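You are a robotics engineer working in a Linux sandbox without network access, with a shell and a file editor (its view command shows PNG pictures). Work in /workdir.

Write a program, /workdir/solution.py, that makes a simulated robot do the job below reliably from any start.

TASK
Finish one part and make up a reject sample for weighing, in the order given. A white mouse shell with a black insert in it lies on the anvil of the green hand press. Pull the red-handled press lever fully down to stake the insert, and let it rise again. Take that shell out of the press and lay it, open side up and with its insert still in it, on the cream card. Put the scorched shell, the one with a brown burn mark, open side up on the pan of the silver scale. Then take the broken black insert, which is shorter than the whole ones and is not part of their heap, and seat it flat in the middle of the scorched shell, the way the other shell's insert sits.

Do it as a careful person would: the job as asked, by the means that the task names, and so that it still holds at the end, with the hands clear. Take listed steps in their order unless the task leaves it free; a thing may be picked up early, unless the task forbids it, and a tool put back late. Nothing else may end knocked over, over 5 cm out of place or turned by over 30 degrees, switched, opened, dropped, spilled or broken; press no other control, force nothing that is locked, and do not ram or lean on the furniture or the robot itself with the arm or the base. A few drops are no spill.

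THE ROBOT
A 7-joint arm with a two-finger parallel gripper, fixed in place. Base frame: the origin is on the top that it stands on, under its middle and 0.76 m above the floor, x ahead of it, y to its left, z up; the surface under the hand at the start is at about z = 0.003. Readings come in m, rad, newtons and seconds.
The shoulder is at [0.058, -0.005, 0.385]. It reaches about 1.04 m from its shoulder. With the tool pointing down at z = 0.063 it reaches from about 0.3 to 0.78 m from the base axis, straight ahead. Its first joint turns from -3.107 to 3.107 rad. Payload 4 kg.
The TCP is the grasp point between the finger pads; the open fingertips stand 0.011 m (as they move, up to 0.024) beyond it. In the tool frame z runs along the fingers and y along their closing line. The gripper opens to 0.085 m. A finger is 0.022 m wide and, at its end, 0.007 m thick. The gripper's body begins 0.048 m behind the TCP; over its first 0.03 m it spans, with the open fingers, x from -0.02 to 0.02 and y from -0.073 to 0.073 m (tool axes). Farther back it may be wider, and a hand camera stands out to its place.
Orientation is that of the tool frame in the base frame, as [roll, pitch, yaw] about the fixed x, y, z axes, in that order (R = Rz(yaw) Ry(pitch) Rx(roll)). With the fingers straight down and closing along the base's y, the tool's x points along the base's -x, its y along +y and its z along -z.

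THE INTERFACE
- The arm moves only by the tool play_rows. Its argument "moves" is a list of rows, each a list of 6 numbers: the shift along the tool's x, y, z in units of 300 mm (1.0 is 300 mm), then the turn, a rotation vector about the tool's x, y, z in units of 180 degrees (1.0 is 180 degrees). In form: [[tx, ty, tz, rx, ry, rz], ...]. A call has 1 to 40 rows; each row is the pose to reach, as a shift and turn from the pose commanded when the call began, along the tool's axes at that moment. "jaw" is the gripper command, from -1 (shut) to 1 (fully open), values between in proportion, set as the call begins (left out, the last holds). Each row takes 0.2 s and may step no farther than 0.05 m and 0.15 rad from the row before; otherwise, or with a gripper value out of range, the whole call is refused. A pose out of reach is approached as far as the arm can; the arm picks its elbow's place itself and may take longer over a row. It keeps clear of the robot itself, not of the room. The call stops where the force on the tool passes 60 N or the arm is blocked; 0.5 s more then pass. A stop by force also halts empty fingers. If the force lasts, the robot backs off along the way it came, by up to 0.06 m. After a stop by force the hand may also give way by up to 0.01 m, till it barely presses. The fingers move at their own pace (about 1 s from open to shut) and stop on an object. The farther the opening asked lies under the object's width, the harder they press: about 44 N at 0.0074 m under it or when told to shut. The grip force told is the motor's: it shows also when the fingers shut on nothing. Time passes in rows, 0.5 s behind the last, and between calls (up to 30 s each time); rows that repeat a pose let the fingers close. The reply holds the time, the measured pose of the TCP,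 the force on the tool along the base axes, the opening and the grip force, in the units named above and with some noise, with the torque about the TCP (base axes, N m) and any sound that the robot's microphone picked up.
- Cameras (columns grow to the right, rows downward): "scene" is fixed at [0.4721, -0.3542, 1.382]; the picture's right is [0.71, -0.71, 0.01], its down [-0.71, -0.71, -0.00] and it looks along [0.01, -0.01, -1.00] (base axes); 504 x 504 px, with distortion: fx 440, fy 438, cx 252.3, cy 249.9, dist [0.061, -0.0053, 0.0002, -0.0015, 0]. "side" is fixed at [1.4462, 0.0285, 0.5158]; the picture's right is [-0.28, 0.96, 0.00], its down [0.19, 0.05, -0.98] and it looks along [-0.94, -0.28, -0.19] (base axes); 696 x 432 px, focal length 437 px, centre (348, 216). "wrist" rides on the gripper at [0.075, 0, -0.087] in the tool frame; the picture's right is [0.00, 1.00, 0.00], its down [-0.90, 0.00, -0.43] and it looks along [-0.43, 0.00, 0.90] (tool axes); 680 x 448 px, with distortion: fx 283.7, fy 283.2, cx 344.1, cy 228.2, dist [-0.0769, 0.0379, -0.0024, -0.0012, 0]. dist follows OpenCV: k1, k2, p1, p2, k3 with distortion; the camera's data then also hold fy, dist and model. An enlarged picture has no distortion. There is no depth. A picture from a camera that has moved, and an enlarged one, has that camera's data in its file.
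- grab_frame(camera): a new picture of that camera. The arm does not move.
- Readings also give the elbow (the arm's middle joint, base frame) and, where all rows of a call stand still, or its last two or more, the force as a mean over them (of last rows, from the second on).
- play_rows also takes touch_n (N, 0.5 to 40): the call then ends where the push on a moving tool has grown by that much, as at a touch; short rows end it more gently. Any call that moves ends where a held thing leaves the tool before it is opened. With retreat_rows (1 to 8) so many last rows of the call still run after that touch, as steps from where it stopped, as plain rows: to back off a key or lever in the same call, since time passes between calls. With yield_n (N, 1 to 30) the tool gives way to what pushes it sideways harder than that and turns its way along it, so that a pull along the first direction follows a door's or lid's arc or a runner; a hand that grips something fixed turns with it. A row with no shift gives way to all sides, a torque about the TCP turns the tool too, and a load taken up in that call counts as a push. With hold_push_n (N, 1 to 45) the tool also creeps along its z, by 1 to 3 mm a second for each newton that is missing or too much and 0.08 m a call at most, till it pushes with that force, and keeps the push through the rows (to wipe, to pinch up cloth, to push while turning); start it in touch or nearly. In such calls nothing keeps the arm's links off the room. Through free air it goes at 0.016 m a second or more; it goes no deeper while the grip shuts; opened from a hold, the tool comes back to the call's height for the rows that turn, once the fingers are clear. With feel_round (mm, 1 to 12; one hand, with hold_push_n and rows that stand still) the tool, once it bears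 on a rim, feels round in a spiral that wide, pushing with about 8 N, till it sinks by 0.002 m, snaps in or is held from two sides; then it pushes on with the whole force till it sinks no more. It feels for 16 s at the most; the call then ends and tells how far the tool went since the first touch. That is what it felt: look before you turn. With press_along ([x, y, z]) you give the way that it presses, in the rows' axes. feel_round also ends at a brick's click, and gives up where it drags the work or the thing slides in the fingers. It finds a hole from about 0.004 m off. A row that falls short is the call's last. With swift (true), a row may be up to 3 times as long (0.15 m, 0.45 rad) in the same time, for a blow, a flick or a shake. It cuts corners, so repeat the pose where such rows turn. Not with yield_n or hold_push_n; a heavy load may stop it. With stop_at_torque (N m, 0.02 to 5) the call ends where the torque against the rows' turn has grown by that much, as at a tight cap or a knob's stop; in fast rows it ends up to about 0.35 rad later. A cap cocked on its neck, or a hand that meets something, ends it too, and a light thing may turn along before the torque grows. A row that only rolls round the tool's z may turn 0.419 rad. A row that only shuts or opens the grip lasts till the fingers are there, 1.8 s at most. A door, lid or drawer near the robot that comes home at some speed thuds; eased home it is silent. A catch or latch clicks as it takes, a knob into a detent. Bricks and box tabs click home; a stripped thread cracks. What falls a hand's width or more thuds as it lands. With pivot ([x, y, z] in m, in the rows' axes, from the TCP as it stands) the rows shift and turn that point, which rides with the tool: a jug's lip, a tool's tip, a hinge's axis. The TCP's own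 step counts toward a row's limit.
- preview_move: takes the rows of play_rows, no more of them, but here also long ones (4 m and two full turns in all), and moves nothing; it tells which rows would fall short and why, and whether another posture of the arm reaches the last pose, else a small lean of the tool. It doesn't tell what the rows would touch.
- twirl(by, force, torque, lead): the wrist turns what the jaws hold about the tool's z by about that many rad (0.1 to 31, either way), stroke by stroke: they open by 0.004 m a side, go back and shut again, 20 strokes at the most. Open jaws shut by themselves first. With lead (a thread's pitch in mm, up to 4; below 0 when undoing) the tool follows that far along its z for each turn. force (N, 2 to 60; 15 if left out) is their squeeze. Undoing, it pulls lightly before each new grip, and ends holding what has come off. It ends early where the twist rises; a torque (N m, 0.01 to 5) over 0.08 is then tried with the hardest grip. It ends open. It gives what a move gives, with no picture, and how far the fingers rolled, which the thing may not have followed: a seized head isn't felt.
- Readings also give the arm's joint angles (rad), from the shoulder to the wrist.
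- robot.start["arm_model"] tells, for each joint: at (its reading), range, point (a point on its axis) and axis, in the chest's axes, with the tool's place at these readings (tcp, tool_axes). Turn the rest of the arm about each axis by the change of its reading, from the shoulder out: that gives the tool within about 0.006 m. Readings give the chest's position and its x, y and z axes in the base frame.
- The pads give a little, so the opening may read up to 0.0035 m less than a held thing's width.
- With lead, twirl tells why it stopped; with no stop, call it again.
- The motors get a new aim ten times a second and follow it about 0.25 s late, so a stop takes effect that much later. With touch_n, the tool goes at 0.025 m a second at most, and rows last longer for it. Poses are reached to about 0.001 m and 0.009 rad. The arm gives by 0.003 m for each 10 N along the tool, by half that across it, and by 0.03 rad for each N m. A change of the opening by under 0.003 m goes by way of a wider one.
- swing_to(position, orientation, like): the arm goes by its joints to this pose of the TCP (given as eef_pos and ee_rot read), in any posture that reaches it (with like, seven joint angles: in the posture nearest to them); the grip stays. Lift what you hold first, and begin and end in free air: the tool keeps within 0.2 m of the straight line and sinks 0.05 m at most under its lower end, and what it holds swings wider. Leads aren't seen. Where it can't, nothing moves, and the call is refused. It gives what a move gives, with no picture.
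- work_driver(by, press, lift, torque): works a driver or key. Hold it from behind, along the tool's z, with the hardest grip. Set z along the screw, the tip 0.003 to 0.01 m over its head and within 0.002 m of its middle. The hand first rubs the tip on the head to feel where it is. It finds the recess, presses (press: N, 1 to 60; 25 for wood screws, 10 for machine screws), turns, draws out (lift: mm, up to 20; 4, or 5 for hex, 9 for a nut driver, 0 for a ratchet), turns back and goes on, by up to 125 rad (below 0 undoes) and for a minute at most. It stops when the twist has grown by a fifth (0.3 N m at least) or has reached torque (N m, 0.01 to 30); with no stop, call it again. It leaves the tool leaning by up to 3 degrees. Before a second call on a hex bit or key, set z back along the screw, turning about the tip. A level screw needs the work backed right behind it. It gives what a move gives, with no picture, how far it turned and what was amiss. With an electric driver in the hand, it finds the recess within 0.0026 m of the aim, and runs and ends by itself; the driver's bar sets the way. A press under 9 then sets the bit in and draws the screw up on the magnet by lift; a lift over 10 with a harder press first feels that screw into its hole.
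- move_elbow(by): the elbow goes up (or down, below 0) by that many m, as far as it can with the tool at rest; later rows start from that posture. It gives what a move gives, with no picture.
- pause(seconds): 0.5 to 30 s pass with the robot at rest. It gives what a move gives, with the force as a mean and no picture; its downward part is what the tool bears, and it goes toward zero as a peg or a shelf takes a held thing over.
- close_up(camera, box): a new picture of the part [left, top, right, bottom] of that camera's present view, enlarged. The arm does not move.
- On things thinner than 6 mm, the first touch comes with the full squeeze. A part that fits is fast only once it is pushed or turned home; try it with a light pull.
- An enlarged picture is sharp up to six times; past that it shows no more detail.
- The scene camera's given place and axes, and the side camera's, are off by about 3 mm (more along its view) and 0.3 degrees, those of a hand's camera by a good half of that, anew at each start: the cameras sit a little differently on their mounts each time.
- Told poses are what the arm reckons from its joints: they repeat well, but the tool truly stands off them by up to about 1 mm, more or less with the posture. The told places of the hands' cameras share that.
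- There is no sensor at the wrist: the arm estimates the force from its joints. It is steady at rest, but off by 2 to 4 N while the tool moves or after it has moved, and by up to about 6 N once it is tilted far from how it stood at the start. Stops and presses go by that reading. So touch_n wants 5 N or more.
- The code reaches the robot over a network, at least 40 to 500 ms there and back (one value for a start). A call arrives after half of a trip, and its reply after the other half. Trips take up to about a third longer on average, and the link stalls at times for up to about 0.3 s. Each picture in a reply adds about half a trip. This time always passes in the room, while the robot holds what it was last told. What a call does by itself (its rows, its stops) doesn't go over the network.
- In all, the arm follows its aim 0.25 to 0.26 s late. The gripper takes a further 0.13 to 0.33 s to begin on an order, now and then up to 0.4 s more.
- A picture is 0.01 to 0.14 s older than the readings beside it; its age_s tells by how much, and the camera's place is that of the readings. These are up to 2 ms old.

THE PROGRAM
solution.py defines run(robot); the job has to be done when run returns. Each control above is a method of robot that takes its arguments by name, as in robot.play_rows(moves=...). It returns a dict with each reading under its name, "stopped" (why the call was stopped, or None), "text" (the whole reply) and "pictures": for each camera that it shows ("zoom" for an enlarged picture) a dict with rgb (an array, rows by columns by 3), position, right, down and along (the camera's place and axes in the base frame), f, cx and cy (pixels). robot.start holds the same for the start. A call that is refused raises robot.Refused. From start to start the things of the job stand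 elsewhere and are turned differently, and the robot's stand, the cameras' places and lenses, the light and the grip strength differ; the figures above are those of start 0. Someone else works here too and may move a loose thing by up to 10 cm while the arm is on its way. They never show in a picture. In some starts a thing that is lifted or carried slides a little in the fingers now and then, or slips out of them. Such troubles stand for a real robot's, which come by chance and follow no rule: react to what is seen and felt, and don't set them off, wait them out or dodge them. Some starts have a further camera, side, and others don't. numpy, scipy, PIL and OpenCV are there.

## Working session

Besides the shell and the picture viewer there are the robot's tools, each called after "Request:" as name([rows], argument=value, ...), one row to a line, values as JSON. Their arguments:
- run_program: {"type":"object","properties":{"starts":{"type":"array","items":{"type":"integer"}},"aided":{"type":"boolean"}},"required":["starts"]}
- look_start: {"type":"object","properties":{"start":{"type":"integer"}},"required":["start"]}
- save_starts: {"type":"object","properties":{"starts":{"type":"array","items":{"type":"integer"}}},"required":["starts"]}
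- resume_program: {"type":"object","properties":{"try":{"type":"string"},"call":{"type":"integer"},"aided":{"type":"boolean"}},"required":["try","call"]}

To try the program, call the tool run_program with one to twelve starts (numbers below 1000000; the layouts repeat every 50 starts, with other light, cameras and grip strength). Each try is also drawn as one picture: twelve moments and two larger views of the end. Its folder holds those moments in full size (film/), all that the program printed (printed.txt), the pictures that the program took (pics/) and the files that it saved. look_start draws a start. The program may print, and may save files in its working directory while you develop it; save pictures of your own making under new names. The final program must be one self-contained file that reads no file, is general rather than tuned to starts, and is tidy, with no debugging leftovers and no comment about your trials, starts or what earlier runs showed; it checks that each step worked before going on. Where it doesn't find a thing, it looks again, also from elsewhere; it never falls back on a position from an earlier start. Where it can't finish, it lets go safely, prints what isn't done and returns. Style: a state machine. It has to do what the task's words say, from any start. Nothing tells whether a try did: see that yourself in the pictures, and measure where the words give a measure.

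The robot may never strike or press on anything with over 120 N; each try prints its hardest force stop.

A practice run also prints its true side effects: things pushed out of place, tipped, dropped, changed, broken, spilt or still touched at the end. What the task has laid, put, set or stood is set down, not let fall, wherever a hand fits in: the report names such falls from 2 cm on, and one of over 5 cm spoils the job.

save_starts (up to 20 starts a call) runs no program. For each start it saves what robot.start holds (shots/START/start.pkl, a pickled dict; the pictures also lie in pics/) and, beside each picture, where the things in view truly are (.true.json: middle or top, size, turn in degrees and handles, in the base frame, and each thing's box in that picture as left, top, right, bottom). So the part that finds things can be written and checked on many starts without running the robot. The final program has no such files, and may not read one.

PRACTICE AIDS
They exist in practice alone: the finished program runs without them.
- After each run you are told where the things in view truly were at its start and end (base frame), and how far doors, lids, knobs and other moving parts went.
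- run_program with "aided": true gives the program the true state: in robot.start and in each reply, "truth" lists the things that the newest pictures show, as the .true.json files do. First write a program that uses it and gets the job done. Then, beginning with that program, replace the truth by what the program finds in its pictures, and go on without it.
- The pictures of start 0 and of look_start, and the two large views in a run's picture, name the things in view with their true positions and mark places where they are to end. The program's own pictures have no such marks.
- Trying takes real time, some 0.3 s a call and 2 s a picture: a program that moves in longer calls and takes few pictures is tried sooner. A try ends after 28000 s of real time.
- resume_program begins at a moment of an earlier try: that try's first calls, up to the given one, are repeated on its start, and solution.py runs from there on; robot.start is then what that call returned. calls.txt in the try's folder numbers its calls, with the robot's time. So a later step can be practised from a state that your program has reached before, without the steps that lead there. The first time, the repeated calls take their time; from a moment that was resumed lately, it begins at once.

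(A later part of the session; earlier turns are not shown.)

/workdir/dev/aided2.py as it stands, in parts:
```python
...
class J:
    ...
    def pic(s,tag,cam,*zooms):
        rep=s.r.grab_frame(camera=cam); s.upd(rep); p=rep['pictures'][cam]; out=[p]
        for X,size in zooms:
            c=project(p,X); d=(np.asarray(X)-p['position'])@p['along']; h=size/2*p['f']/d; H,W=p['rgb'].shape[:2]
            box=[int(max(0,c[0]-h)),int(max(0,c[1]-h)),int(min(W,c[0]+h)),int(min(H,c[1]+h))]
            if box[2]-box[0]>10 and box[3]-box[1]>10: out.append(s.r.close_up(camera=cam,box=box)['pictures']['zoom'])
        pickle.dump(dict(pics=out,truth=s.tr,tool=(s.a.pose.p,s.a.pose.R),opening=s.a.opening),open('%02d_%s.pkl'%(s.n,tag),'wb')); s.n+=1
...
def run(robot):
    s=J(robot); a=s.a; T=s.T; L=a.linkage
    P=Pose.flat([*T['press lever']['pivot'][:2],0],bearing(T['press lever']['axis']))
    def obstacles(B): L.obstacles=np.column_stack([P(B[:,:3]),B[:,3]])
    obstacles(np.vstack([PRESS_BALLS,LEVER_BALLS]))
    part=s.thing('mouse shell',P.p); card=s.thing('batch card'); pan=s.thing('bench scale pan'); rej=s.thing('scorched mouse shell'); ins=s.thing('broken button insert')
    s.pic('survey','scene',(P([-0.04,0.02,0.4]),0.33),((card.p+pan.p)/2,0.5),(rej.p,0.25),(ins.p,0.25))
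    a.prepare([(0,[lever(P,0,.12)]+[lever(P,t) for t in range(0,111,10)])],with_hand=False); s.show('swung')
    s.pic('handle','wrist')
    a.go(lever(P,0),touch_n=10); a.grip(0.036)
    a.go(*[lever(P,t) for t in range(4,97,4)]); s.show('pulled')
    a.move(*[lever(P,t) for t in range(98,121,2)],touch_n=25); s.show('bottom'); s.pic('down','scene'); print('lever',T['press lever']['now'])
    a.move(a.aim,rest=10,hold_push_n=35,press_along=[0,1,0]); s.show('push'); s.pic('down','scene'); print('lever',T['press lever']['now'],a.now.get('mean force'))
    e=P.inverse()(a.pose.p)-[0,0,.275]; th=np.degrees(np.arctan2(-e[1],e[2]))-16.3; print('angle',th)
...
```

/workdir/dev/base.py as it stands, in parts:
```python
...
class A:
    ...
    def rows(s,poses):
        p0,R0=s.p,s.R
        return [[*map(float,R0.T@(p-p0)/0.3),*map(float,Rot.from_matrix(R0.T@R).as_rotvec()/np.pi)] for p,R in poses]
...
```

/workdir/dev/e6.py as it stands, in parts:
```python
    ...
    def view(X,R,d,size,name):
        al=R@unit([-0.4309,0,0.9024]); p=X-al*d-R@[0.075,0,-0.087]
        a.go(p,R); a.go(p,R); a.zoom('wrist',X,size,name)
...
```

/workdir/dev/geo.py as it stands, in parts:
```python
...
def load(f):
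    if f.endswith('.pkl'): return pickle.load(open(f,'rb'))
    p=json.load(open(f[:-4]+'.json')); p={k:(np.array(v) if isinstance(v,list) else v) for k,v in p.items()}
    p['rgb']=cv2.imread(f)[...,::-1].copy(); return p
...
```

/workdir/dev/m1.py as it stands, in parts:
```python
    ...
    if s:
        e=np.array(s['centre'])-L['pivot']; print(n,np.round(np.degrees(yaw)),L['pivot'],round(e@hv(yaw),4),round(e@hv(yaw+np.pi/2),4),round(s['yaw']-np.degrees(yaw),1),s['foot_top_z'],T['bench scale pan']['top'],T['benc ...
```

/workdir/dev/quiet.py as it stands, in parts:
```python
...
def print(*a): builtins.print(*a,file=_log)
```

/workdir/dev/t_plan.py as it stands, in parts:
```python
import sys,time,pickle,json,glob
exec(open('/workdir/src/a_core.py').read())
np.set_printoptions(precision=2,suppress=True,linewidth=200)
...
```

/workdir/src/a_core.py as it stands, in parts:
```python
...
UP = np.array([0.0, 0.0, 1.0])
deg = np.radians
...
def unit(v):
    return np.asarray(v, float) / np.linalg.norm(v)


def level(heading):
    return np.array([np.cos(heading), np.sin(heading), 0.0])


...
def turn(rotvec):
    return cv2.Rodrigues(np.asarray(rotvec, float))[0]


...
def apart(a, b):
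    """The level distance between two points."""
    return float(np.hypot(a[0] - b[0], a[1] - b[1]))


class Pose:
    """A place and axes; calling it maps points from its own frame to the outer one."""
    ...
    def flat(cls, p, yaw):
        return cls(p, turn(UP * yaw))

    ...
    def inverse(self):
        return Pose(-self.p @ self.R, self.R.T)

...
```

View /tmp/a.png

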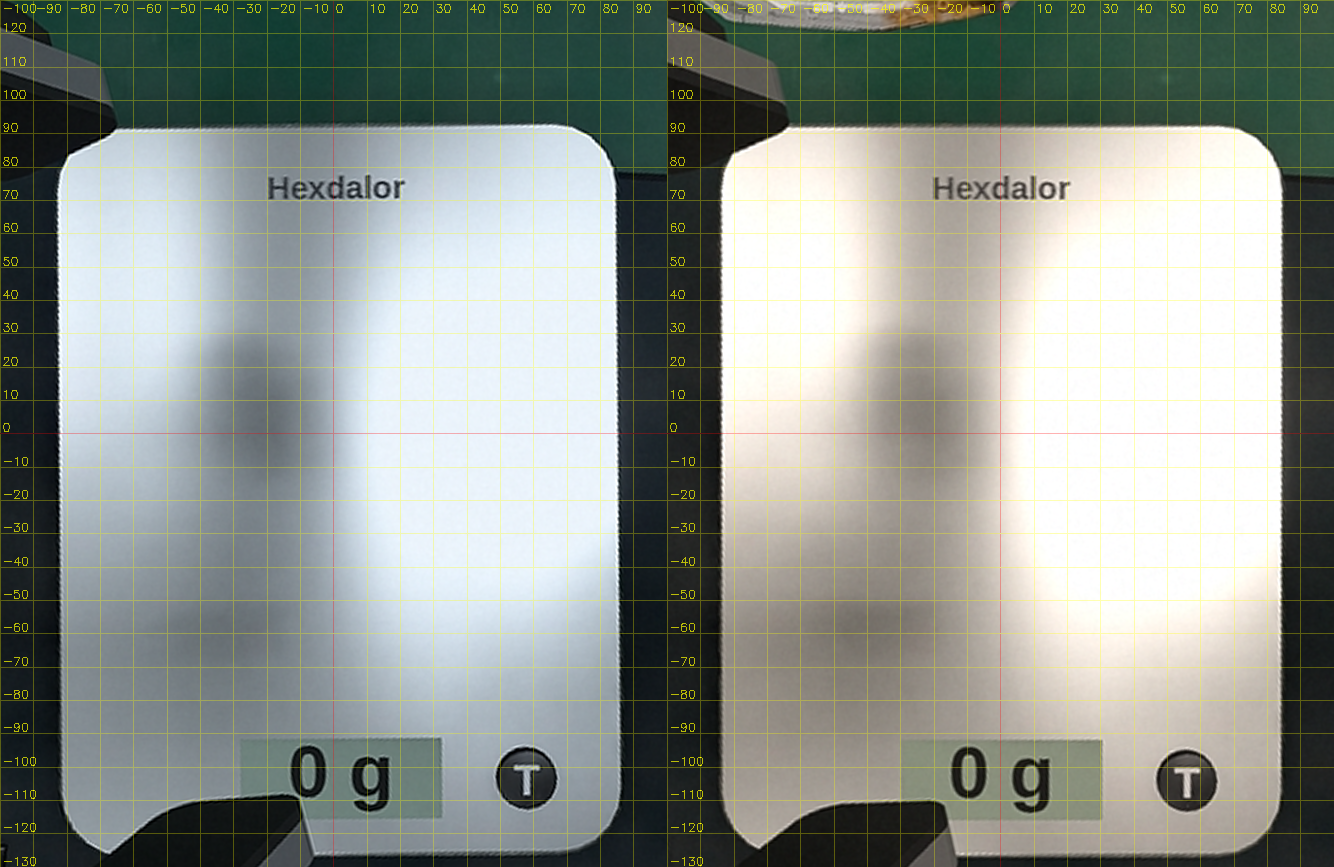

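```bash
cd /workdir; cat > src/b_vision.py <<'E'


# ---------------------------------------------------------------- pictures

class View:
    """A picture and the camera that took it; colours are kept as logarithms, so that light and tint only add."""

    def __init__(self, picture):
        self.colours = np.log(picture['rgb'].astype(np.float32) + 12)
        self.size = np.array(self.colours.shape[1::-1])
        self.eye = Pose(picture['position'], np.column_stack([picture[k] for k in ('right', 'down', 'along')]))
        self.focal = np.array([picture['f'], picture.get('fy', picture['f'])])
        self.centre = np.array([picture['cx'], picture['cy']]) - 0.5
        self.lens = np.zeros(5) if picture.get('dist') is None else np.array(picture['dist'])

    def pixels(self, points):
        seen = (np.asarray(points) - self.eye.p) @ self.eye.R
        x, y = np.moveaxis(np.clip(seen[..., :2] / np.maximum(seen[..., 2:], 1e-4), -1.6, 1.6), -1, 0)
        k1, k2, p1, p2, k3 = self.lens
        r = x * x + y * y
        bulge = 1 + r * (k1 + r * (k2 + r * k3))
        bent = [x * bulge + 2 * p1 * x * y + p2 * (r + 2 * x * x), y * bulge + 2 * p2 * x * y + p1 * (r + 2 * y * y)]
        return np.stack(bent, -1) * self.focal + self.centre

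    def shows(self, points):
        pixels = self.pixels(points)
        return np.all((pixels >= 0) & (pixels <= self.size - 1), axis=-1)

    def point_at(self, pixel, height):
        """Where the pixel's ray meets that height."""
        slopes = cv2.undistortPoints(((pixel - self.centre) / self.focal).reshape(1, 1, 2), np.eye(3), self.lens)
        ray = self.eye.R @ np.append(slopes, 1)
        return self.eye.p + ray * (height - self.eye.p[2]) / ray[2]

    def grain(self, point):
        """The size of a pixel at that point."""
        return max(0.02, (point - self.eye.p) @ self.eye.R[:, 2]) / self.focal[0]

    def blurred(self, length, point):
        return cv2.GaussianBlur(self.colours, (0, 0), float(np.clip(length / self.grain(point), 0.4, 30)))

    def read(self, points, image=None):
        """The colours at an array of points."""
        pixels = self.pixels(points).astype(np.float32)
        found = cv2.remap(self.colours if image is None else image, pixels.reshape(-1, pixels.shape[-2], 2), None,
                          cv2.INTER_LINEAR, borderMode=cv2.BORDER_REPLICATE)
        return found.reshape(*pixels.shape[:-1], -1)

    def plan(self, frame, reach, cell):
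        """A square of the frame's x-y plane as a map, and the points of its cells."""
        points = frame(lattice(reach, cell))
        return self.read(points, self.blurred(0.4 * cell, frame.p)), points


def lattice(reach, cell):
    count = int(np.ceil(reach / cell))
    x, y = np.meshgrid(*[np.arange(-count, count + 1) * cell] * 2)
    return np.stack([x, y, 0 * x], -1)


def greenness(colours):
    return colours[..., 1] - (colours[..., 0] + colours[..., 2]) / 2


# ---------------------------------------------------------------- what the things look like (corners in mm)

def box(x0, y0, x1, y1, z=0.0, rounding=0.0):
    arcs = [(x1 - rounding, y1 - rounding), (x0 + rounding, y1 - rounding), (x0 + rounding, y0 + rounding),
            (x1 - rounding, y0 + rounding)]
    turns = np.linspace(0, np.pi / 2, 5) if rounding else [0.0]
    return np.array([[x, y, z] + rounding * level(k * np.pi / 2 + a) for k, (x, y) in enumerate(arcs) for a in turns])


def disc(x, y, radius, z=0.0):
    return np.array([[x, y, z] + radius * level(a) for a in np.arange(12) * np.pi / 6])


def bar(a, b, width, z):
    a, b = np.append(a, z), np.append(b, z)
    side = np.cross(UP, unit(b - a)) * width / 2
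    return np.array([a - side, b - side, b + side, a + side])


def sheet(corners, z):
    return np.array([[x, y, z] for x, y in corners])


def both_sides(corners):
    """A ring of corners from those on its left half."""
    return np.vstack([corners, np.array(corners)[::-1] * [1, -1, 1]])


def mirrored(parts):
    return [part * [-1, 1, 1] for part in parts]


class Shape:
    """A thing's patches of colour, to spot it by, and its edges, to measure it by."""

    def __init__(self, patches, outlines, shade, cell, margin, extent=None):
        self.patches = [(corners / 1000, colour) for corners, colour in patches]
        self.shade, self.cell, self.margin = shade, cell / 1000, margin / 1000
        self.extent = np.vstack(outlines if extent is None else extent) / 1000
        self.radius = np.linalg.norm(self.extent[:, :2], axis=1).max()
        self.height = np.vstack(outlines)[:, 2].mean() / 1000
        points, normals = [], []
        rings = [np.float32(corners[:, :2]) for corners in outlines]
        for corners, ring in zip(outlines, rings):
            outward = np.sign(cv2.contourArea(ring, oriented=True))
            for a, b in zip(corners, np.roll(corners, -1, axis=0)):
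                normal = outward * unit(np.cross(b - a, UP))
                count = int(np.ceil(np.linalg.norm(b - a) / cell))
                for point in np.linspace(a, b, 2 * count + 1)[1::2]:
                    beside = tuple((point + 0.4 * normal)[:2].tolist())
                    if all(cv2.pointPolygonTest(other, beside, False) < 0 for other in rings):
                        points.append(point / 1000)
                        normals.append(normal)
        self.points, self.normals = np.array(points), np.array(normals)

    def stamp(self, yaw, ground):
        """The thing drawn from above at that turn on that ground, and the part of the drawing that counts."""
        count, fine = int(np.ceil((self.radius + self.margin) / self.cell)), 4

        def cells(corners):
            return np.int32(np.round((Pose.flat([0, 0, 0], yaw)(corners)[:, :2] / self.cell + count + 0.5) * fine - 0.5))

        side = 2 * count + 1
        drawing = np.full((side * fine, side * fine, 3), ground, np.float32)
        for corners, colour in self.patches:
            cv2.fillPoly(drawing, [cells(corners)], colour)
        mask, hull = np.zeros(drawing.shape[:2], np.float32), cv2.convexHull(cells(self.extent))
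        cv2.polylines(cv2.fillPoly(mask, [hull], 1), [hull], True, 1, int(2 * fine * self.margin / self.cell))
        drawing, mask = (cv2.resize(a, (side, side), interpolation=cv2.INTER_AREA) for a in (np.log(drawing + 12), mask))
        return cv2.GaussianBlur(drawing, (0, 0), 0.5), mask


GREEN, DARK, PALE, BLACK = (45, 105, 80), (35, 42, 48), (200, 203, 208), (22, 22, 24)

RIM = both_sides([(63, 13, 22), (43, 34, 26), (6.5, 39.5, 28), (-37, 35, 26), (-63, 13, 23)])
SHELL = Shape([(RIM, PALE)], [RIM], shade=0, cell=3, margin=8)
SCORCHED = Shape([(RIM, PALE), (both_sides([(63, 13, 0), (43, 34, 0), (14, 38.5, 0)]), (180, 130, 65)),
                  (both_sides([(63, 13, 0), (43, 34, 0), (38, 34, 0)]), (60, 35, 20))], [RIM], shade=0, cell=3, margin=8)
FLOOR = 0.002
PINS = np.array([[0.007, 0.0109, 0.007], [-0.007, 0.0109, 0.007]])

SPINE = sheet([(-12, 13.8), (12, 13.8), (13.3, 11.7), (6.5, 9.1), (-6.5, 9.1), (-13.3, 11.7)], 2)
INNER_KEY = [sheet([(1, -6.2), (10.4, -5.9), (12.4, -13.1), (1, -13.9)], 2), bar((1.7, 10), (2.3, -7), 1.8, 2),
             bar((5.7, 10), (8.7, -7), 1.8, 2)]
OUTER_KEY = [sheet([(-27.3, -6.1), (-18.8, -12.8), (-14.1, -6.2), (-22, -0.9)], 2), bar((-8.6, 10.5), (-15.6, -5.8), 1.8, 2),
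             bar((-12.4, 11.3), (-23.1, -2.2), 1.8, 2), disc(-17.4, 5.2, 1.7, 2)]
SOUND_PART = [SPINE] + INNER_KEY + mirrored(INNER_KEY) + OUTER_KEY
BROKEN_PARTS = SOUND_PART + [bar((12.3, 11.5), (13.9, 7.2), 1.8, 2)]
WHOLE_PARTS = SOUND_PART + mirrored(OUTER_KEY)
WHOLE, BROKEN, OVERTURNED = (Shape([(part, BLACK) for part in parts], parts, shade=-1, cell=1.3, margin=4, extent=WHOLE_PARTS)
                             for parts in (WHOLE_PARTS, BROKEN_PARTS, mirrored(BROKEN_PARTS)))

CARD_FACE = box(-63.5, -38, 63.5, 38)
CARD = Shape([(CARD_FACE, (235, 235, 225))], [CARD_FACE], shade=1, cell=4, margin=10)
CARD_TOP = 0.004

SCALE_FACE = box(-84, -127, 84, 92, rounding=18)
SCALE = Shape([(SCALE_FACE, PALE), (box(-30, -116, 30, -92), (130, 160, 140)), (disc(56, -103, 9), (55, 55, 55))],
              [SCALE_FACE], shade=1, cell=5, margin=10)
PAN_TOP = 0.021


# ---------------------------------------------------------------- finding and measuring

SLIDING, FREE = np.array([1, 1, 0, 0, 0, 1]), np.ones(6)


def spot(view, shape, near, reach, ground, count=3, yaws=None):
    """The level poses within reach of a point at which the picture looks most like the shape, with their likeness."""
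    span = shape.radius + shape.margin
    plan, points = view.plan(Pose.flat(near + UP * shape.height, 0), reach + span, shape.cell)
    plan = plan - plan.mean(axis=(0, 1))
    layers, power = cv2.split(plan), (plan ** 2).sum(axis=2)
    likeness, turns = [], np.arange(0, 2 * np.pi, deg(7.5)) if yaws is None else yaws
    for yaw in turns:
        drawing, mask = shape.stamp(yaw, ground)
        mask = mask / mask.sum()
        drawing = drawing - np.tensordot(mask, drawing)
        sums = [cv2.matchTemplate(layer, mask, cv2.TM_CCORR) for layer in layers]
        scatter = cv2.matchTemplate(power, mask, cv2.TM_CCORR) - sum(s * s for s in sums)
        shared = cv2.matchTemplate(plan, drawing * mask[..., None], cv2.TM_CCORR)
        likeness.append(shared / np.sqrt((np.maximum(scatter, 0) + 0.02) * np.tensordot(mask, drawing ** 2).sum()))
    likeness, edge = np.array(likeness), len(mask) // 2
    points = points[edge:-edge, edge:-edge]
    best = np.where(view.shows(points), likeness.max(axis=0), -1)
    peaks = np.argwhere((best == ndimage.maximum_filter(best, edge)) & (best > 0))
    peaks = sorted(map(tuple, peaks), key=lambda cell: -best[cell])[:count]
    return [(float(best[i, j]), Pose.flat(points[i, j] - UP * shape.height, turns[likeness[:, i, j].argmax()])) for i, j in peaks]


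def contrast(view, image, shape, points, normals, width):
    """How plainly an edge shows at each of the points, from -1 to 1."""
    step = view.read(points - normals * width, image) - view.read(points + normals * width, image)
    step = shape.shade * step.mean(axis=-1) if shape.shade else np.sqrt((step ** 2).mean(axis=-1))
    return step / (np.abs(step) + 0.2) * view.shows(points)


def fit(views, shape, pose, slack, freedom=SLIDING):
    """Moves the shape from a pose that is off by about slack till its edges lie on those in the views.

    Returns the pose and the share of the edges that show there.
    """
    chance = np.random.default_rng(0)
    finest = max(shape.cell / 8, *(view.grain(pose.p) for view in views))
    for width in np.geomspace(max(slack, finest), finest, 5):
        images = [view.blurred(0.7 * width, pose.p) for view in views]
        for stride in (1.0, 0.8, 0.6, 0.4, 0.25, 0.15):
            steps = chance.normal(size=(60, 6)) * freedom * width * stride
            steps[0] = 0
            steps[:, 3:] *= 1.5 / shape.radius
            arms, normals = shape.points @ pose.R.T, shape.normals @ pose.R.T
            points = pose.p + arms + steps[:, None, :3] + np.cross(steps[:, None, 3:], arms)
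            shown = np.array([contrast(view, image, shape, points, normals, width) for view, image in zip(views, images)])
            best = shown.mean(axis=(0, 2)).argmax()
            pose = Pose(pose.p + steps[best, :3], turn(steps[best, 3:]) @ pose.R)
    return pose, float((shown[:, best] > 0.2).mean())
E
cat > dev/vis.py <<'E'
import glob,pickle,time,sys,json
exec(open('/workdir/src/a_core.py').read()); exec(open('/workdir/src/b_vision.py').read())
RUNS=sorted(glob.glob('/workdir/runs/011_*')+glob.glob('/workdir/runs/012_*')+glob.glob('/workdir/runs/016_*'))
def data(tag,runs=None):
    for r in runs or RUNS:
        for f in sorted(glob.glob(f'{r}/[0-9][0-9]_{tag}.pkl')): yield '/'.join(f.split('/')[-2:])[:-4],pickle.load(open(f,'rb'))
def truth(d,name,near=None):
    ts=[t for t in d['truth'] if t['name']==name]
    if not ts: return None
    t=ts[0] if near is None else min(ts,key=lambda t:apart(t['centre'],near))
    P=Pose.flat(t['top'] if 'top' in t else [*t['centre'][:2],t['foot_top_z'][0]],deg(t['yaw'])); P.tilt=t.get('tilt',0)
    if name=='broken button insert': P.p=P([0.0063,0,0])
    return P
def err(P,T,sym=2*np.pi):
    e=T.inverse()(P.p)*1000; a=(P.yaw-T.yaw+sym/2)%sym-sym/2
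    return '%6.1f %6.1f %6.1f°'%(e[0],e[1],np.degrees(a))
def draw(pic,shape,pose,label=''):
    im=pic['rgb'][...,::-1].copy(); v=View(pic)
    for u in v.pixels(pose(shape.points)): cv2.circle(im,(int(u[0]*16),int(u[1]*16)),20,(0,0,255),-1,cv2.LINE_AA,4)
    cv2.putText(im,label,(4,18),0,0.6,(0,255,255),2); return im
def sheet_of(ims,out='/tmp/a.png',cols=4,w=500):
    ims=[cv2.resize(im,(w,int(im.shape[0]*w/im.shape[1])),interpolation=cv2.INTER_AREA) for im in ims]; rows=[]
    for i in range(0,len(ims),cols):
        r=ims[i:i+cols]; h=max(x.shape[0] for x in r)
        rows.append(np.hstack([cv2.copyMakeBorder(x,0,h-x.shape[0],0,0,0) for x in r]+[np.zeros((h,w,3),np.uint8)]*(cols-len(r))))
    cv2.imwrite(out,np.vstack(rows))
E
cat > dev/v1.py <<'E'
exec(open('dev/vis.py').read())
def test(tag,idx,name,shape,ground,reach,sym=2*np.pi,near=None,dz=0):
    print('==',tag,name); t0=time.time(); n=0
    for f,d in data(tag):
        T=truth(d,name)
        if T is None: continue
        v=View(d['pics'][idx]); c=T.p+UP*dz if near is None else np.array([*near,T.p[2]+dz])
        r=spot(v,shape,c,reach,ground); P,s=fit([v],shape,r[0][1],shape.cell); n+=1
        print('%-28s'%f,[round(x[0],2) for x in r],err(r[0][1],T,sym),'|',err(P,T,sym),round(s,2),T.tilt or '')
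    print('time',(time.time()-t0)/n)
if __name__=='__main__':
    test('survey',0,'bench scale pan',SCALE,DARK,0.7,near=(0.45,0))
    test('survey',0,'scorched mouse shell',SCORCHED,GREEN,0.6,near=(0.45,0))
E
python dev/v1.py
```

```text
== survey bench scale pan
011_start1/00_survey         [0.95, 0.47, 0.4]    2.1   -7.8    0.0° |    1.1   -9.3   -0.1° 1.0 
012_start11/00_survey        [0.93, 0.62, 0.58]    1.4    0.0    0.0° |    4.4   -0.8    0.4° 1.0 
012_start2/00_survey         [0.95, 0.46, 0.46]    2.1   -0.7    0.0° |    2.2   -2.5   -0.1° 1.0 
012_start3/00_survey         [0.96, 0.53, 0.46]   -5.7   -7.1    0.0° |   -5.1   -9.0    0.1° 1.0 
012_start30/00_survey        [0.94, 0.5, 0.49]    6.4    3.5    0.0° |    3.6    3.0    0.4° 1.0 
012_start4/00_survey         [0.93, 0.51, 0.5]    2.8   -0.0    0.0° |    3.2   -0.6   -0.1° 1.0 
012_start7/00_survey         [0.96, 0.41, 0.38]    2.1   -7.8    0.0° |    1.1   -8.9    0.1° 1.0 
016_start10/00_survey        [0.91, 0.5, 0.47]   -1.4    2.8    0.0° |   -2.5   -1.2    0.3° 1.0 
016_start12/00_survey        [0.93, 0.58, 0.57]   -5.7    7.1    0.0° |   -7.8    6.9    0.3° 1.0 
016_start13/00_survey        [0.94, 0.65, 0.55]   -8.5    9.9    0.0° |   -9.8   10.3   -0.0° 1.0 
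016_start14/00_survey        [0.93, 0.59, 0.44]   -0.7   -3.5    0.0° |   -3.2   -5.6    0.0° 1.0 
016_start15/00_survey        [0.91, 0.65, 0.49]    1.4    0.0    0.0° |    3.2   -1.2    0.0° 1.0 
016_start16/00_survey        [0.94, 0.46, 0.46]    2.1   -7.8    0.0° |    1.3   -7.9   -0.2° 1.0 
016_start17/00_survey        [0.92, 0.55, 0.52]   -1.4    2.8    0.0° |   -1.7    5.2    0.2° 1.0 
016_start18/00_survey        [0.93, 0.58, 0.53]   -4.9    6.4    0.0° |   -3.6    5.1    0.2° 1.0 
016_start5/00_survey         [0.95, 0.5, 0.5]    2.8   -0.0    0.0° |    1.2   -0.9    0.1° 1.0 
016_start6/00_survey         [0.94, 0.57, 0.52]    2.1   -7.8    0.0° |    0.5   -9.3   -0.3° 1.0 
016_start8/00_survey         [0.93, 0.52, 0.45]   -2.1  -10.6    0.0° |   -4.6  -11.7   -0.1° 1.0 
016_start9/00_survey         [0.92, 0.61, 0.45]    4.9    3.5    0.0° |    4.8   -0.0   -0.1° 1.0 
time 0.752120808551186
== survey scorched mouse shell
011_start1/00_survey         [0.86, 0.75, 0.74]    3.1    5.6   -5.0° |    1.3    7.3   -1.0° 1.0 
012_start11/00_survey        [0.75, 0.74, 0.74]  275.0  272.3  133.5° |  286.4  261.9  137.3° 0.82 
012_start2/00_survey         [0.86, 0.77, 0.75]    2.7   -1.4   -4.5° |    1.8   -0.8    1.2° 1.0 
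012_start3/00_survey         [0.88, 0.77, 0.75]    2.6    8.2   -0.5° |    3.4    6.9   -1.9° 1.0 
012_start30/00_survey        [0.85, 0.75, 0.74]    0.7    3.5    0.0° |    0.9    2.7   -1.3° 1.0 
012_start4/00_survey         [0.87, 0.76, 0.76]    0.6    1.3   -3.5° |   -2.1    3.0    2.6° 1.0 
012_start7/00_survey         [0.88, 0.76, 0.75]    0.5    6.7   -0.5° |    0.8    7.7   -1.5° 1.0 
016_start10/00_survey        [0.88, 0.77, 0.76]   -1.6   -2.7   -4.0° |   -2.0   -3.2    0.7° 1.0 
016_start12/00_survey        [0.8, 0.75, 0.75]    7.5   -6.9   -1.5° |    4.9   -8.1   -0.4° 1.0 
016_start13/00_survey        [0.87, 0.75, 0.75]  -14.2    7.6    1.5° |  -17.4    7.4    0.7° 1.0 
016_start14/00_survey        [0.87, 0.76, 0.75]   -3.4    6.4    1.5° |   -2.1    6.4    1.1° 1.0 
016_start15/00_survey        [0.89, 0.76, 0.76]   -0.9    2.1   -3.5° |   -0.5    3.2   -0.5° 1.0 
016_start16/00_survey        [0.87, 0.74, 0.74]   -7.6    3.8    1.5° |   -6.1    3.0    1.2° 1.0 
016_start17/00_survey        [0.86, 0.75, 0.75]   -8.9   -3.2   -0.5° |   -7.7   -3.0    0.5° 1.0 
016_start18/00_survey        [0.86, 0.75, 0.74]   -9.7    1.5   -0.0° |   -8.9    1.1   -0.0° 1.0 
016_start5/00_survey         [0.88, 0.75, 0.75]    0.0    0.0    0.0° |   -0.5   -1.2   -1.4° 1.0 
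016_start6/00_survey         [0.87, 0.77, 0.76]   -2.3   -9.2   -4.5° |   -3.0   -7.0   -0.1° 1.0 
016_start8/00_survey         [0.88, 0.76, 0.75]   -4.9  -10.6    0.0° |   -5.8  -11.2   -1.3° 1.0 
016_start9/00_survey         [0.88, 0.76, 0.75]    3.6    0.6   -2.0° |    3.3   -0.2   -0.6° 1.0 
time 1.366144105007774
```

```bash
cd /workdir; python - <<'E'
s=open('src/b_vision.py').read()
s=s.replace('''class View:
    """A picture and the camera that took it; colours are kept as logarithms, so that light and tint only add."""

    def __init__(self, picture):
        self.colours = np.log(picture['rgb'].astype(np.float32) + 12)
''','''LIGHTNESS, WARMTH, GREENNESS = range(3)


def tones(rgb):
    """Lightness, warmth and greenness, as logarithms, so that the light's strength and tint only add to them."""
    return np.log(np.float32(rgb) + 12) @ np.float32([[1 / 3, 1, -0.5], [1 / 3, 0, 1], [1 / 3, -1, -0.5]])


class View:
    """A picture and the camera that took it."""

    def __init__(self, picture):
        self.colours = tones(picture['rgb'])
''')
s=s.replace('''def greenness(colours):
    return colours[..., 1] - (colours[..., 0] + colours[..., 2]) / 2


''','')
s=s.replace("(np.log(drawing + 12), mask)","(tones(drawing), mask)")
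s=s.replace("shape.shade * step.mean(axis=-1) if shape.shade else np.sqrt((step ** 2).mean(axis=-1))","shape.shade * step[..., LIGHTNESS] if shape.shade else np.sqrt(step ** 2 @ np.float32([1, 0.3, 0.3]))")
open('src/b_vision.py','w').write(s)
s=open('dev/v1.py').read()
s=s[:s.index("if __name__")]+'''if __name__=='__main__':
    test('survey',0,'scorched mouse shell',SCORCHED,GREEN,0.6,near=(0.45,0))
    test('reject',1,'scorched mouse shell',SCORCHED,GREEN,0.03)
    test('onpan',1,'scorched mouse shell',SCORCHED,PALE,0.03)
'''
open('dev/v1.py','w').write(s)
E
python dev/v1.py
```

```text
== survey scorched mouse shell
011_start1/00_survey         [0.84, 0.55, 0.55]    2.6    8.6   -5.0° |    1.2    7.5   -0.7° 1.0 
012_start11/00_survey        [0.56, 0.55, 0.55]  275.0  272.3  133.5° |  286.4  261.9  137.3° 0.84 
012_start2/00_survey         [0.83, 0.57, 0.56]    2.7   -1.4   -4.5° |    1.8   -0.8    1.2° 1.0 
012_start3/00_survey         [0.85, 0.56, 0.56]    2.6    8.2   -0.5° |    3.4    6.9   -1.9° 1.0 
012_start30/00_survey        [0.82, 0.57, 0.54]    0.7    3.5    0.0° |    1.1    2.7   -0.8° 1.0 
012_start4/00_survey         [0.83, 0.57, 0.56]   -0.4    4.1   -3.5° |   -1.9    3.1    2.8° 1.0 
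012_start7/00_survey         [0.85, 0.57, 0.56]    0.5    6.7   -0.5° |    0.8    7.7   -1.5° 1.0 
016_start10/00_survey        [0.85, 0.61, 0.57]   -1.6   -2.7   -4.0° |   -2.0   -3.2    0.6° 1.0 
016_start12/00_survey        [0.74, 0.56, 0.55]    7.5   -6.9   -1.5° |    4.9   -8.1   -0.3° 1.0 
016_start13/00_survey        [0.83, 0.56, 0.56]  -14.2    7.6    1.5° |  -17.4    7.6    0.6° 1.0 
016_start14/00_survey        [0.85, 0.56, 0.56]   -3.4    6.4    1.5° |   -2.3    6.4    1.1° 1.0 
016_start15/00_survey        [0.86, 0.57, 0.56]   -0.9    2.1   -3.5° |   -0.5    3.2   -0.5° 1.0 
016_start16/00_survey        [0.85, 0.55, 0.55]   -7.6    3.8    1.5° |   -6.2    3.0    1.3° 1.0 
016_start17/00_survey        [0.84, 0.57, 0.56]   -8.9   -3.2   -0.5° |   -7.7   -2.9    0.6° 1.0 
016_start18/00_survey        [0.84, 0.6, 0.58]   -9.7    1.5   -0.0° |   -9.1    1.2    0.1° 1.0 
016_start5/00_survey         [0.85, 0.56, 0.56]    0.0    0.0    0.0° |   -0.5   -1.1   -1.4° 1.0 
016_start6/00_survey         [0.84, 0.62, 0.57]   -3.2   -6.3   -4.5° |   -3.1   -6.9   -0.1° 1.0 
016_start8/00_survey         [0.86, 0.57, 0.56]   -4.9  -10.6    0.0° |   -5.8  -11.2   -1.3° 1.0 
016_start9/00_survey         [0.84, 0.56, 0.56]    3.6    0.6   -2.0° |    3.1   -0.2   -0.5° 1.0 
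time 1.31527378684596
== reject scorched mouse shell
011_start1/16_reject         [0.86]   -3.0   -0.5   -5.0° |   -2.6   -1.7   -0.4° 0.79 
012_start11/16_reject        [0.85]    0.0    0.0   -1.5° |    1.4    0.1   -0.2° 0.85 
012_start2/16_reject         [0.8]   -2.7    1.4    3.0° |   -1.2    1.0    0.1° 0.81 
012_start3/16_reject         [0.86]    0.0    0.0   -0.5° |    0.2   -0.8   -1.6° 0.85 
012_start30/16_reject        [0.8]   -4.2    0.0    0.0° |   -0.8    0.4    0.1° 0.85 
012_start4/16_reject         [0.82]   -3.8    1.9   -3.5° |   -1.7    0.9   -0.1° 0.81 
012_start7/16_reject         [0.86]   -3.9    1.7   -0.5° |   -2.7    3.0    0.9° 0.75 
016_start10/16_reject        [0.84]   -2.3   -2.0   -4.0° |   -1.6   -2.1   -0.1° 0.53 
016_start12/16_reject        [0.85]   -2.4   -1.8   -1.5° |   -0.4   -0.2    0.6° 0.79 
016_start13/16_reject        [0.83]   -5.6    2.2    1.5° |   -5.4    1.9    1.4° 0.83 
016_start14/16_reject        [0.84]   -6.0    0.6    1.5° |   -3.3   -0.3    0.2° 0.78 
016_start15/16_reject        [0.85]   -4.2   -0.3   -3.5° |   -3.2   -1.1   -1.1° 0.82 
016_start16/16_reject        [0.85]    0.0    0.0    1.5° |    1.4   -0.9    0.1° 0.86 
016_start17/16_reject        [0.85]   -4.2   -0.5   -0.5° |   -4.0   -0.7   -0.5° 0.79 
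016_start18/16_reject        [0.84]    0.8   -2.9   -0.0° |    0.9   -2.4   -2.0° 0.76 
016_start5/16_reject         [0.82]    0.0    0.0    0.0° |   -0.2    1.8    1.6° 0.82 
016_start6/16_reject         [0.84]   -0.9    2.9   -4.5° |    2.5    1.2   -0.0° 0.67 
016_start8/16_reject         [0.81]   -2.1   -2.1    0.0° |   -1.0   -1.7   -0.3° 0.84 
016_start9/16_reject         [0.81]    0.0    0.0   -2.0° |   -0.8    1.1    1.3° 0.82 
time 0.22238662368372866
== onpan scorched mouse shell
011_start1/23_onpan          [0.82]   -4.1    1.0   -6.5° |   -2.9   -0.7   -1.0° 0.53 
012_start11/23_onpan         [0.81]    0.0    0.0   -1.5° |    0.9   -0.1    0.5° 0.73 
012_start2/23_onpan          [0.75]   -3.8    1.9   -3.5° |   -1.9    0.1   -0.5° 0.68 
012_start3/23_onpan          [0.78]   -1.2    4.1   -6.5° |    0.2    0.5   -1.4° 0.67 
012_start30/23_onpan         [0.69]   -3.3    7.8  -14.5° |   -1.2    1.4   -0.3° 0.76 
012_start4/23_onpan          [0.75]   -3.8    1.9   -4.5° |   -1.2    1.6   -0.2° 0.67 
012_start7/23_onpan          [0.82]   -3.2    8.4   -9.0° |   -1.2    3.1   -1.7° 0.63 
016_start10/23_onpan         [0.8]   -6.5   -1.8   -3.0° |   -4.7   -0.9   -0.9° 0.62 
016_start12/23_onpan         [0.79]   -2.6    1.5    0.0° |   -0.1   -0.5    0.6° 0.74 
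016_start13/23_onpan         [0.76]   -4.0    1.5   -5.0° |   -3.2   -0.7    0.3° 0.75 
016_start14/23_onpan         [0.79]   -4.6   -3.9    2.5° |   -2.8   -1.6    0.5° 0.65 Traceback (most recent call last):
  File "/workdir/dev/v1.py", line 14, in <module>
    test('onpan',1,'scorched mouse shell',SCORCHED,PALE,0.03)
    ~~~~^^^^^^^^^^^^^^^^^^^^^^^^^^^^^^^^^^^^^^^^^^^^^^^^^^^^^
  File "/workdir/dev/v1.py", line 8, in test
    r=spot(v,shape,c,reach,ground); P,s=fit([v],shape,r[0][1],shape.cell); n+=1
                                                      ~^^^
IndexError: list index out of range
```

```bash
cd /workdir; cat > dev/v2.py <<'E'
exec(open('dev/vis.py').read())
ims=[]
for f,d in list(data('pan'))[:6]+list(data('handle'))[6:10]+list(data('card'))[10:16]:
    im=d['pics'][0]['rgb'][250:400,130:280,::-1]; im=cv2.resize(im,(500,500),interpolation=cv2.INTER_CUBIC); cv2.putText(im,f,(4,18),0,0.6,(0,255,255),1); ims.append(im)
    p=d['pics'][0]; T=Pose(*d['tool']).inverse(); print(f,T(p['position']).round(4),round(p['f'],1),p['cx'],p['cy'],d['opening'])
sheet_of(ims)
E
python dev/v2.py
```

```text
011_start1/15_pan [ 0.0749  0.001  -0.0876] 283.7 344.1 228.2 0.0853
012_start11/15_pan [ 0.076   0.0009 -0.0871] 283.7 344.1 228.2 0.0847
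012_start2/15_pan [ 0.0741 -0.0004 -0.088 ] 283.7 344.1 228.2 0.0848
012_start3/15_pan [ 0.075   0.0014 -0.0876] 283.7 344.1 228.2 0.0852
012_start30/15_pan [ 0.0757  0.0007 -0.0872] 283.7 344.1 228.2 0.0851
012_start4/15_pan [ 0.0748 -0.0006 -0.0879] 283.7 344.1 228.2 0.0853
012_start7/01_handle [ 0.0757  0.0012 -0.0875] 283.7 344.1 228.2 0.0852
016_start10/01_handle [ 0.0752 -0.0009 -0.0866] 283.7 344.1 228.2 0.0851
016_start12/01_handle [ 0.075  -0.0005 -0.0882] 283.7 344.1 228.2 0.0851
016_start13/01_handle [ 0.0755 -0.0003 -0.0882] 283.7 344.1 228.2 0.085
016_start14/05_card [ 0.0758  0.0002 -0.0872] 283.7 344.1 228.2 0.0853
016_start15/05_card [ 0.0758 -0.0013 -0.0873] 283.7 344.1 228.2 0.0852
016_start16/05_card [ 0.075  -0.0004 -0.0878] 283.7 344.1 228.2 0.0852
016_start17/05_card [ 0.0746 -0.001  -0.0879] 283.7 344.1 228.2 0.0851
016_start18/05_card [ 0.0757  0.0002 -0.0871] 283.7 344.1 228.2 0.0853
016_start5/05_card [ 0.0765  0.0007 -0.087 ] 283.7 344.1 228.2 0.0851
```

View /tmp/a.png

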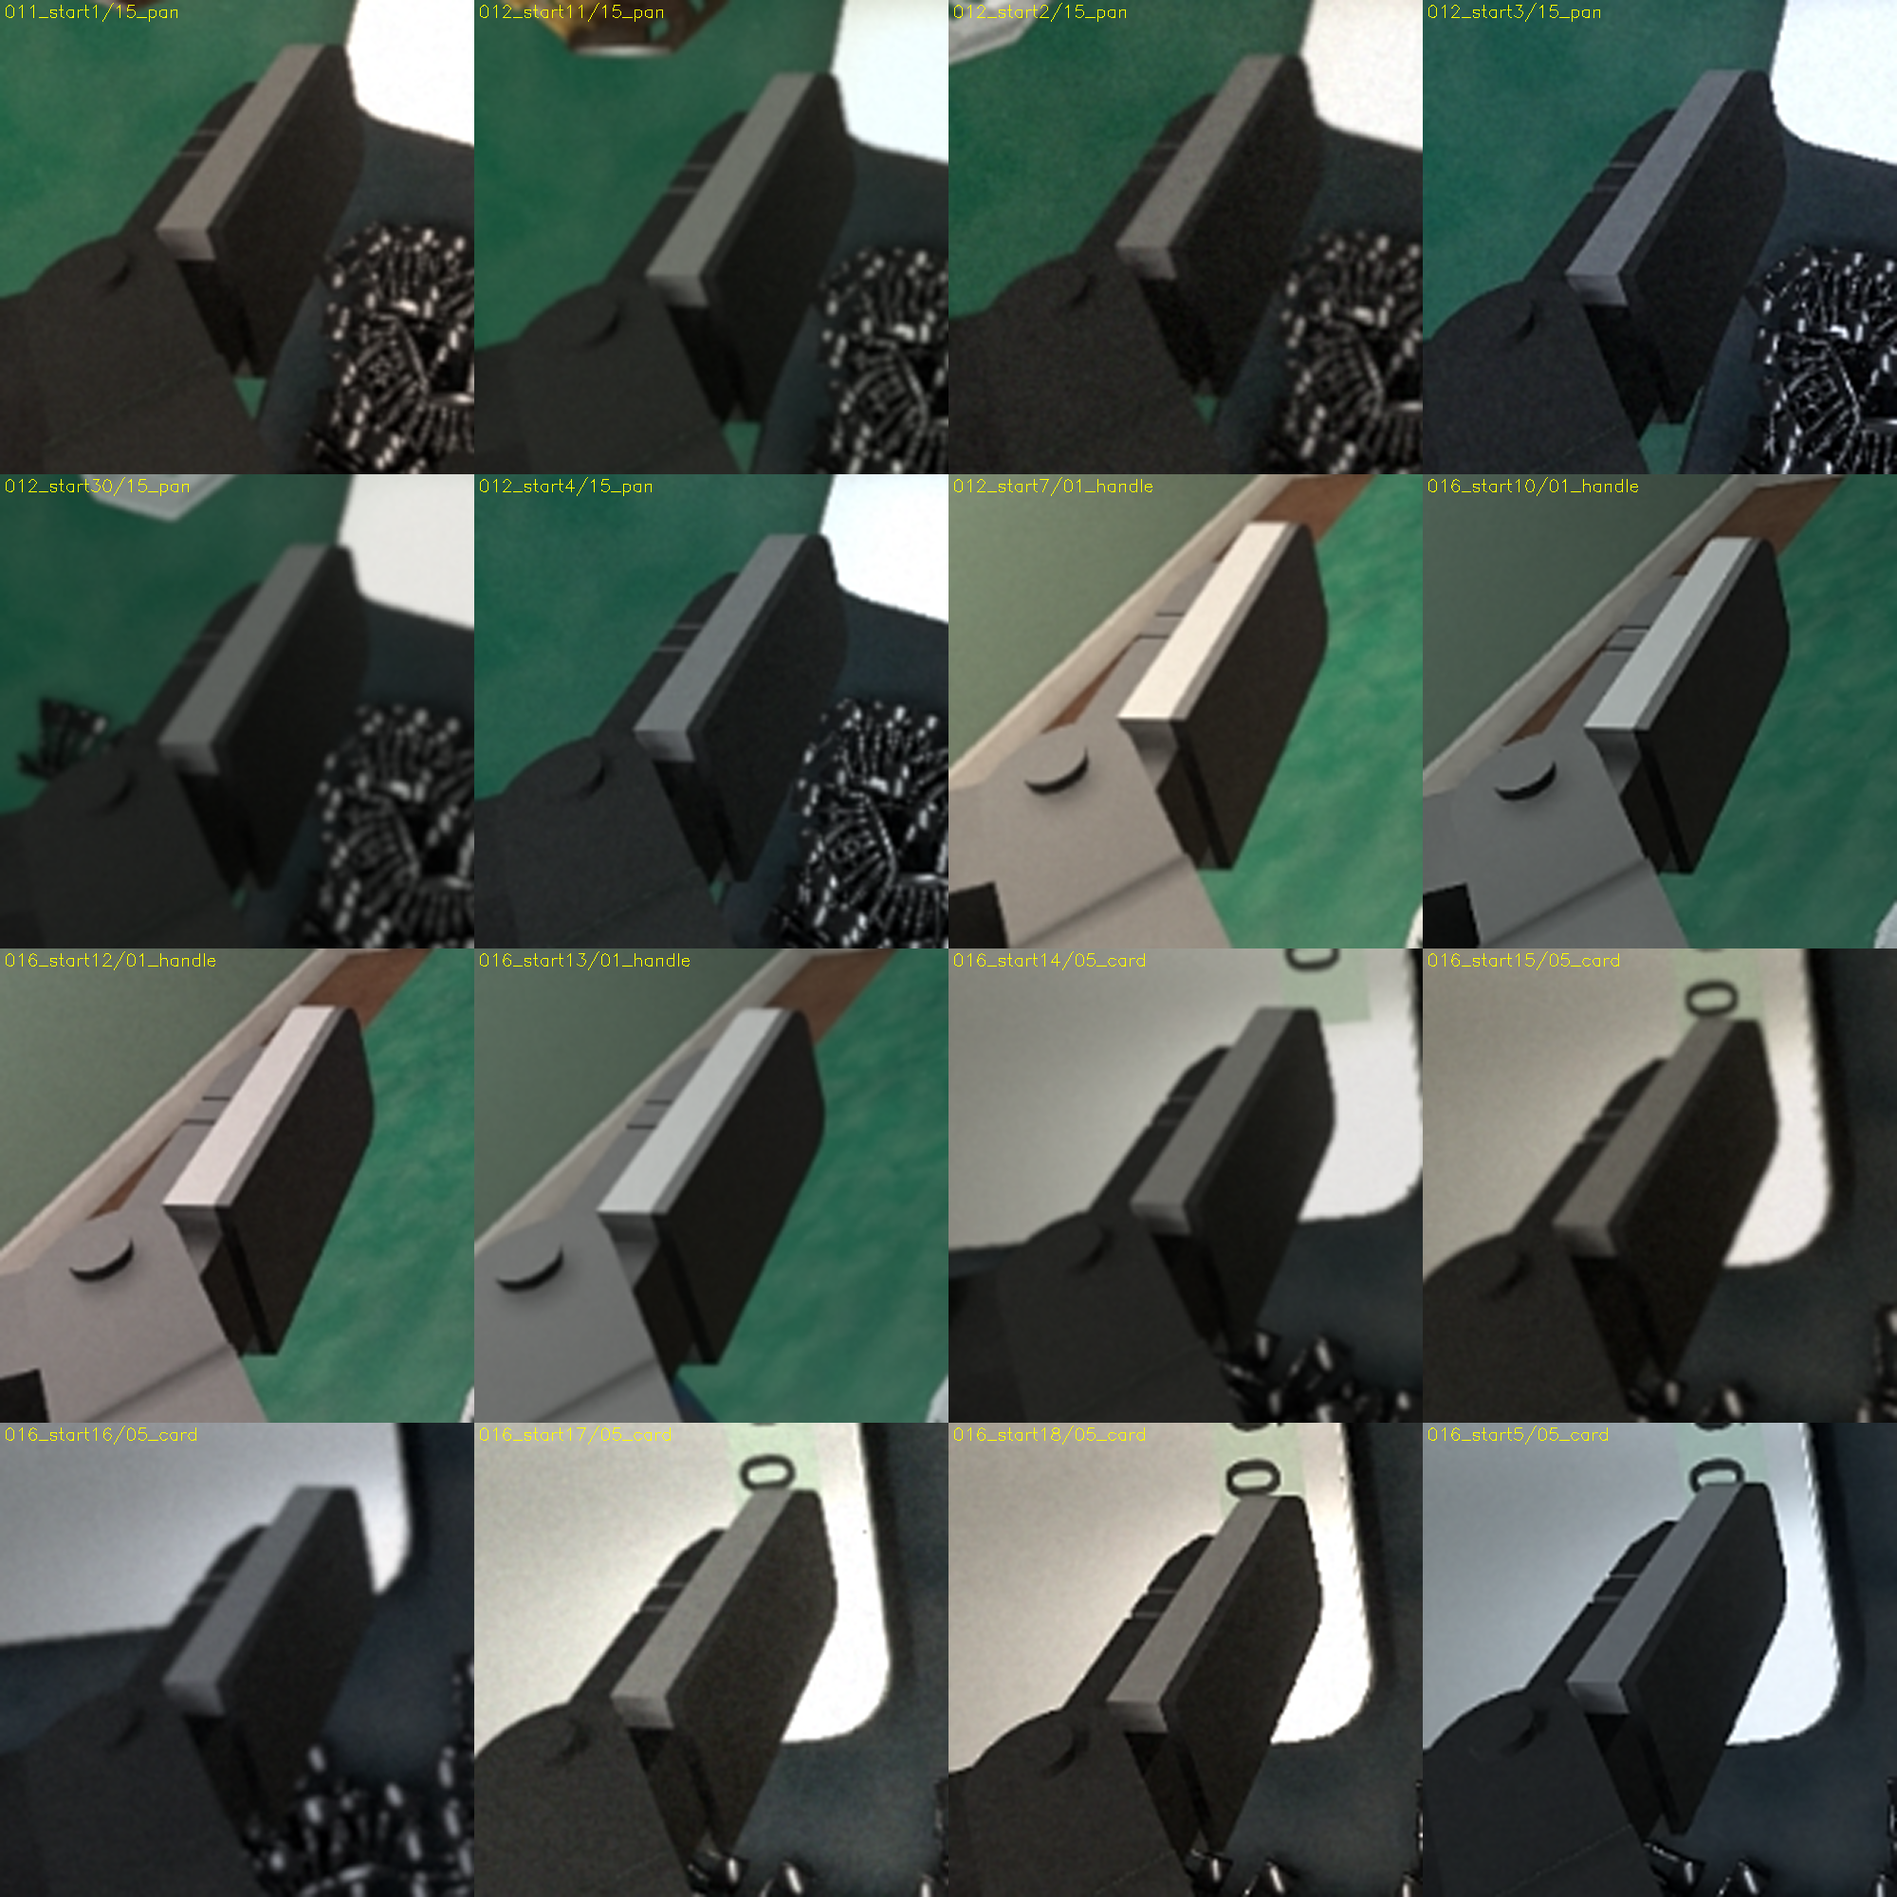

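```bash
cd /workdir; cat > dev/v3.py <<'E'
exec(open('dev/vis.py').read())
SIDE=Pose([0.011,0,0],np.array([[0,0,1],[0,-1,0],[1,0,0.]]))
def strips(x0,x1,y0,y1):
    parts=[box(x0,y0,x1,y1),box(x0,-y1,x1,-y0)]
    return Shape([],parts,shade=1,cell=1.3,margin=0)
best={}
D=list(data('handle'))
from scipy.optimize import minimize
for par in [(-26.5,11,43.6,49)]+[(-26.5+a,11+b,43.6+c,49+e) for a,b,c,e in [(1,0,0,0),(-1,0,0,0),(0,1,0,0),(0,-1,0,0),(0,0,.4,0),(0,0,-.4,0),(0,0,0,.4),(0,0,0,-.4)]]:
    S=strips(*par); out=[]
    for f,d in D:
        T=Pose(*d['tool']); v=View(d['pics'][0]); P,s=fit([v],S,T@SIDE,0.003,np.array([1,1,1,0,0,0]))
        c=contrast(v,v.blurred(0.0003,P.p),S,P(S.points)[None],S.normals@P.R.T,0.0004).mean()
        out.append([*(T.inverse()(P.p)-SIDE.p)*1000,s,c])
    out=np.array(out); print(par,out.mean(0).round(2),out.std(0).round(2))
E
python dev/v3.py
```

```text
(-26.5, 11, 43.6, 49) [ 0.94 -0.48 -0.63  0.89  0.57] [1.23 1.52 1.99 0.01 0.01]
(-25.5, 11, 43.6, 49) [ 0.92 -0.48 -1.27  0.91  0.59] [1.23 1.51 2.05 0.02 0.01]
(-27.5, 11, 43.6, 49) [ 0.94 -0.47 -0.05  0.88  0.56] [1.24 1.53 1.83 0.01 0.01]
(-26.5, 12, 43.6, 49) [ 0.94 -0.48 -1.05  0.88  0.56] [1.24 1.52 1.85 0.01 0.01]
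(-26.5, 10, 43.6, 49) [ 0.92 -0.48 -0.28  0.92  0.59] [1.23 1.52 2.05 0.02 0.01]
(-26.5, 11, 44.0, 49) [ 0.68 -0.48 -0.1   0.9   0.59] [1.23 1.52 2.03 0.01 0.02]
(-26.5, 11, 43.2, 49) [ 0.73 -0.12 -0.99  0.89  0.56] [1.21 1.5  2.46 0.01 0.01]
(-26.5, 11, 43.6, 49.4) [ 0.26 -0.18 -0.39  0.9   0.56] [1.21 1.55 2.11 0.01 0.01]
(-26.5, 11, 43.6, 48.6) [ 1.23 -0.48 -0.84  0.9   0.58] [1.22 1.51 1.79 0.01 0.02]
```

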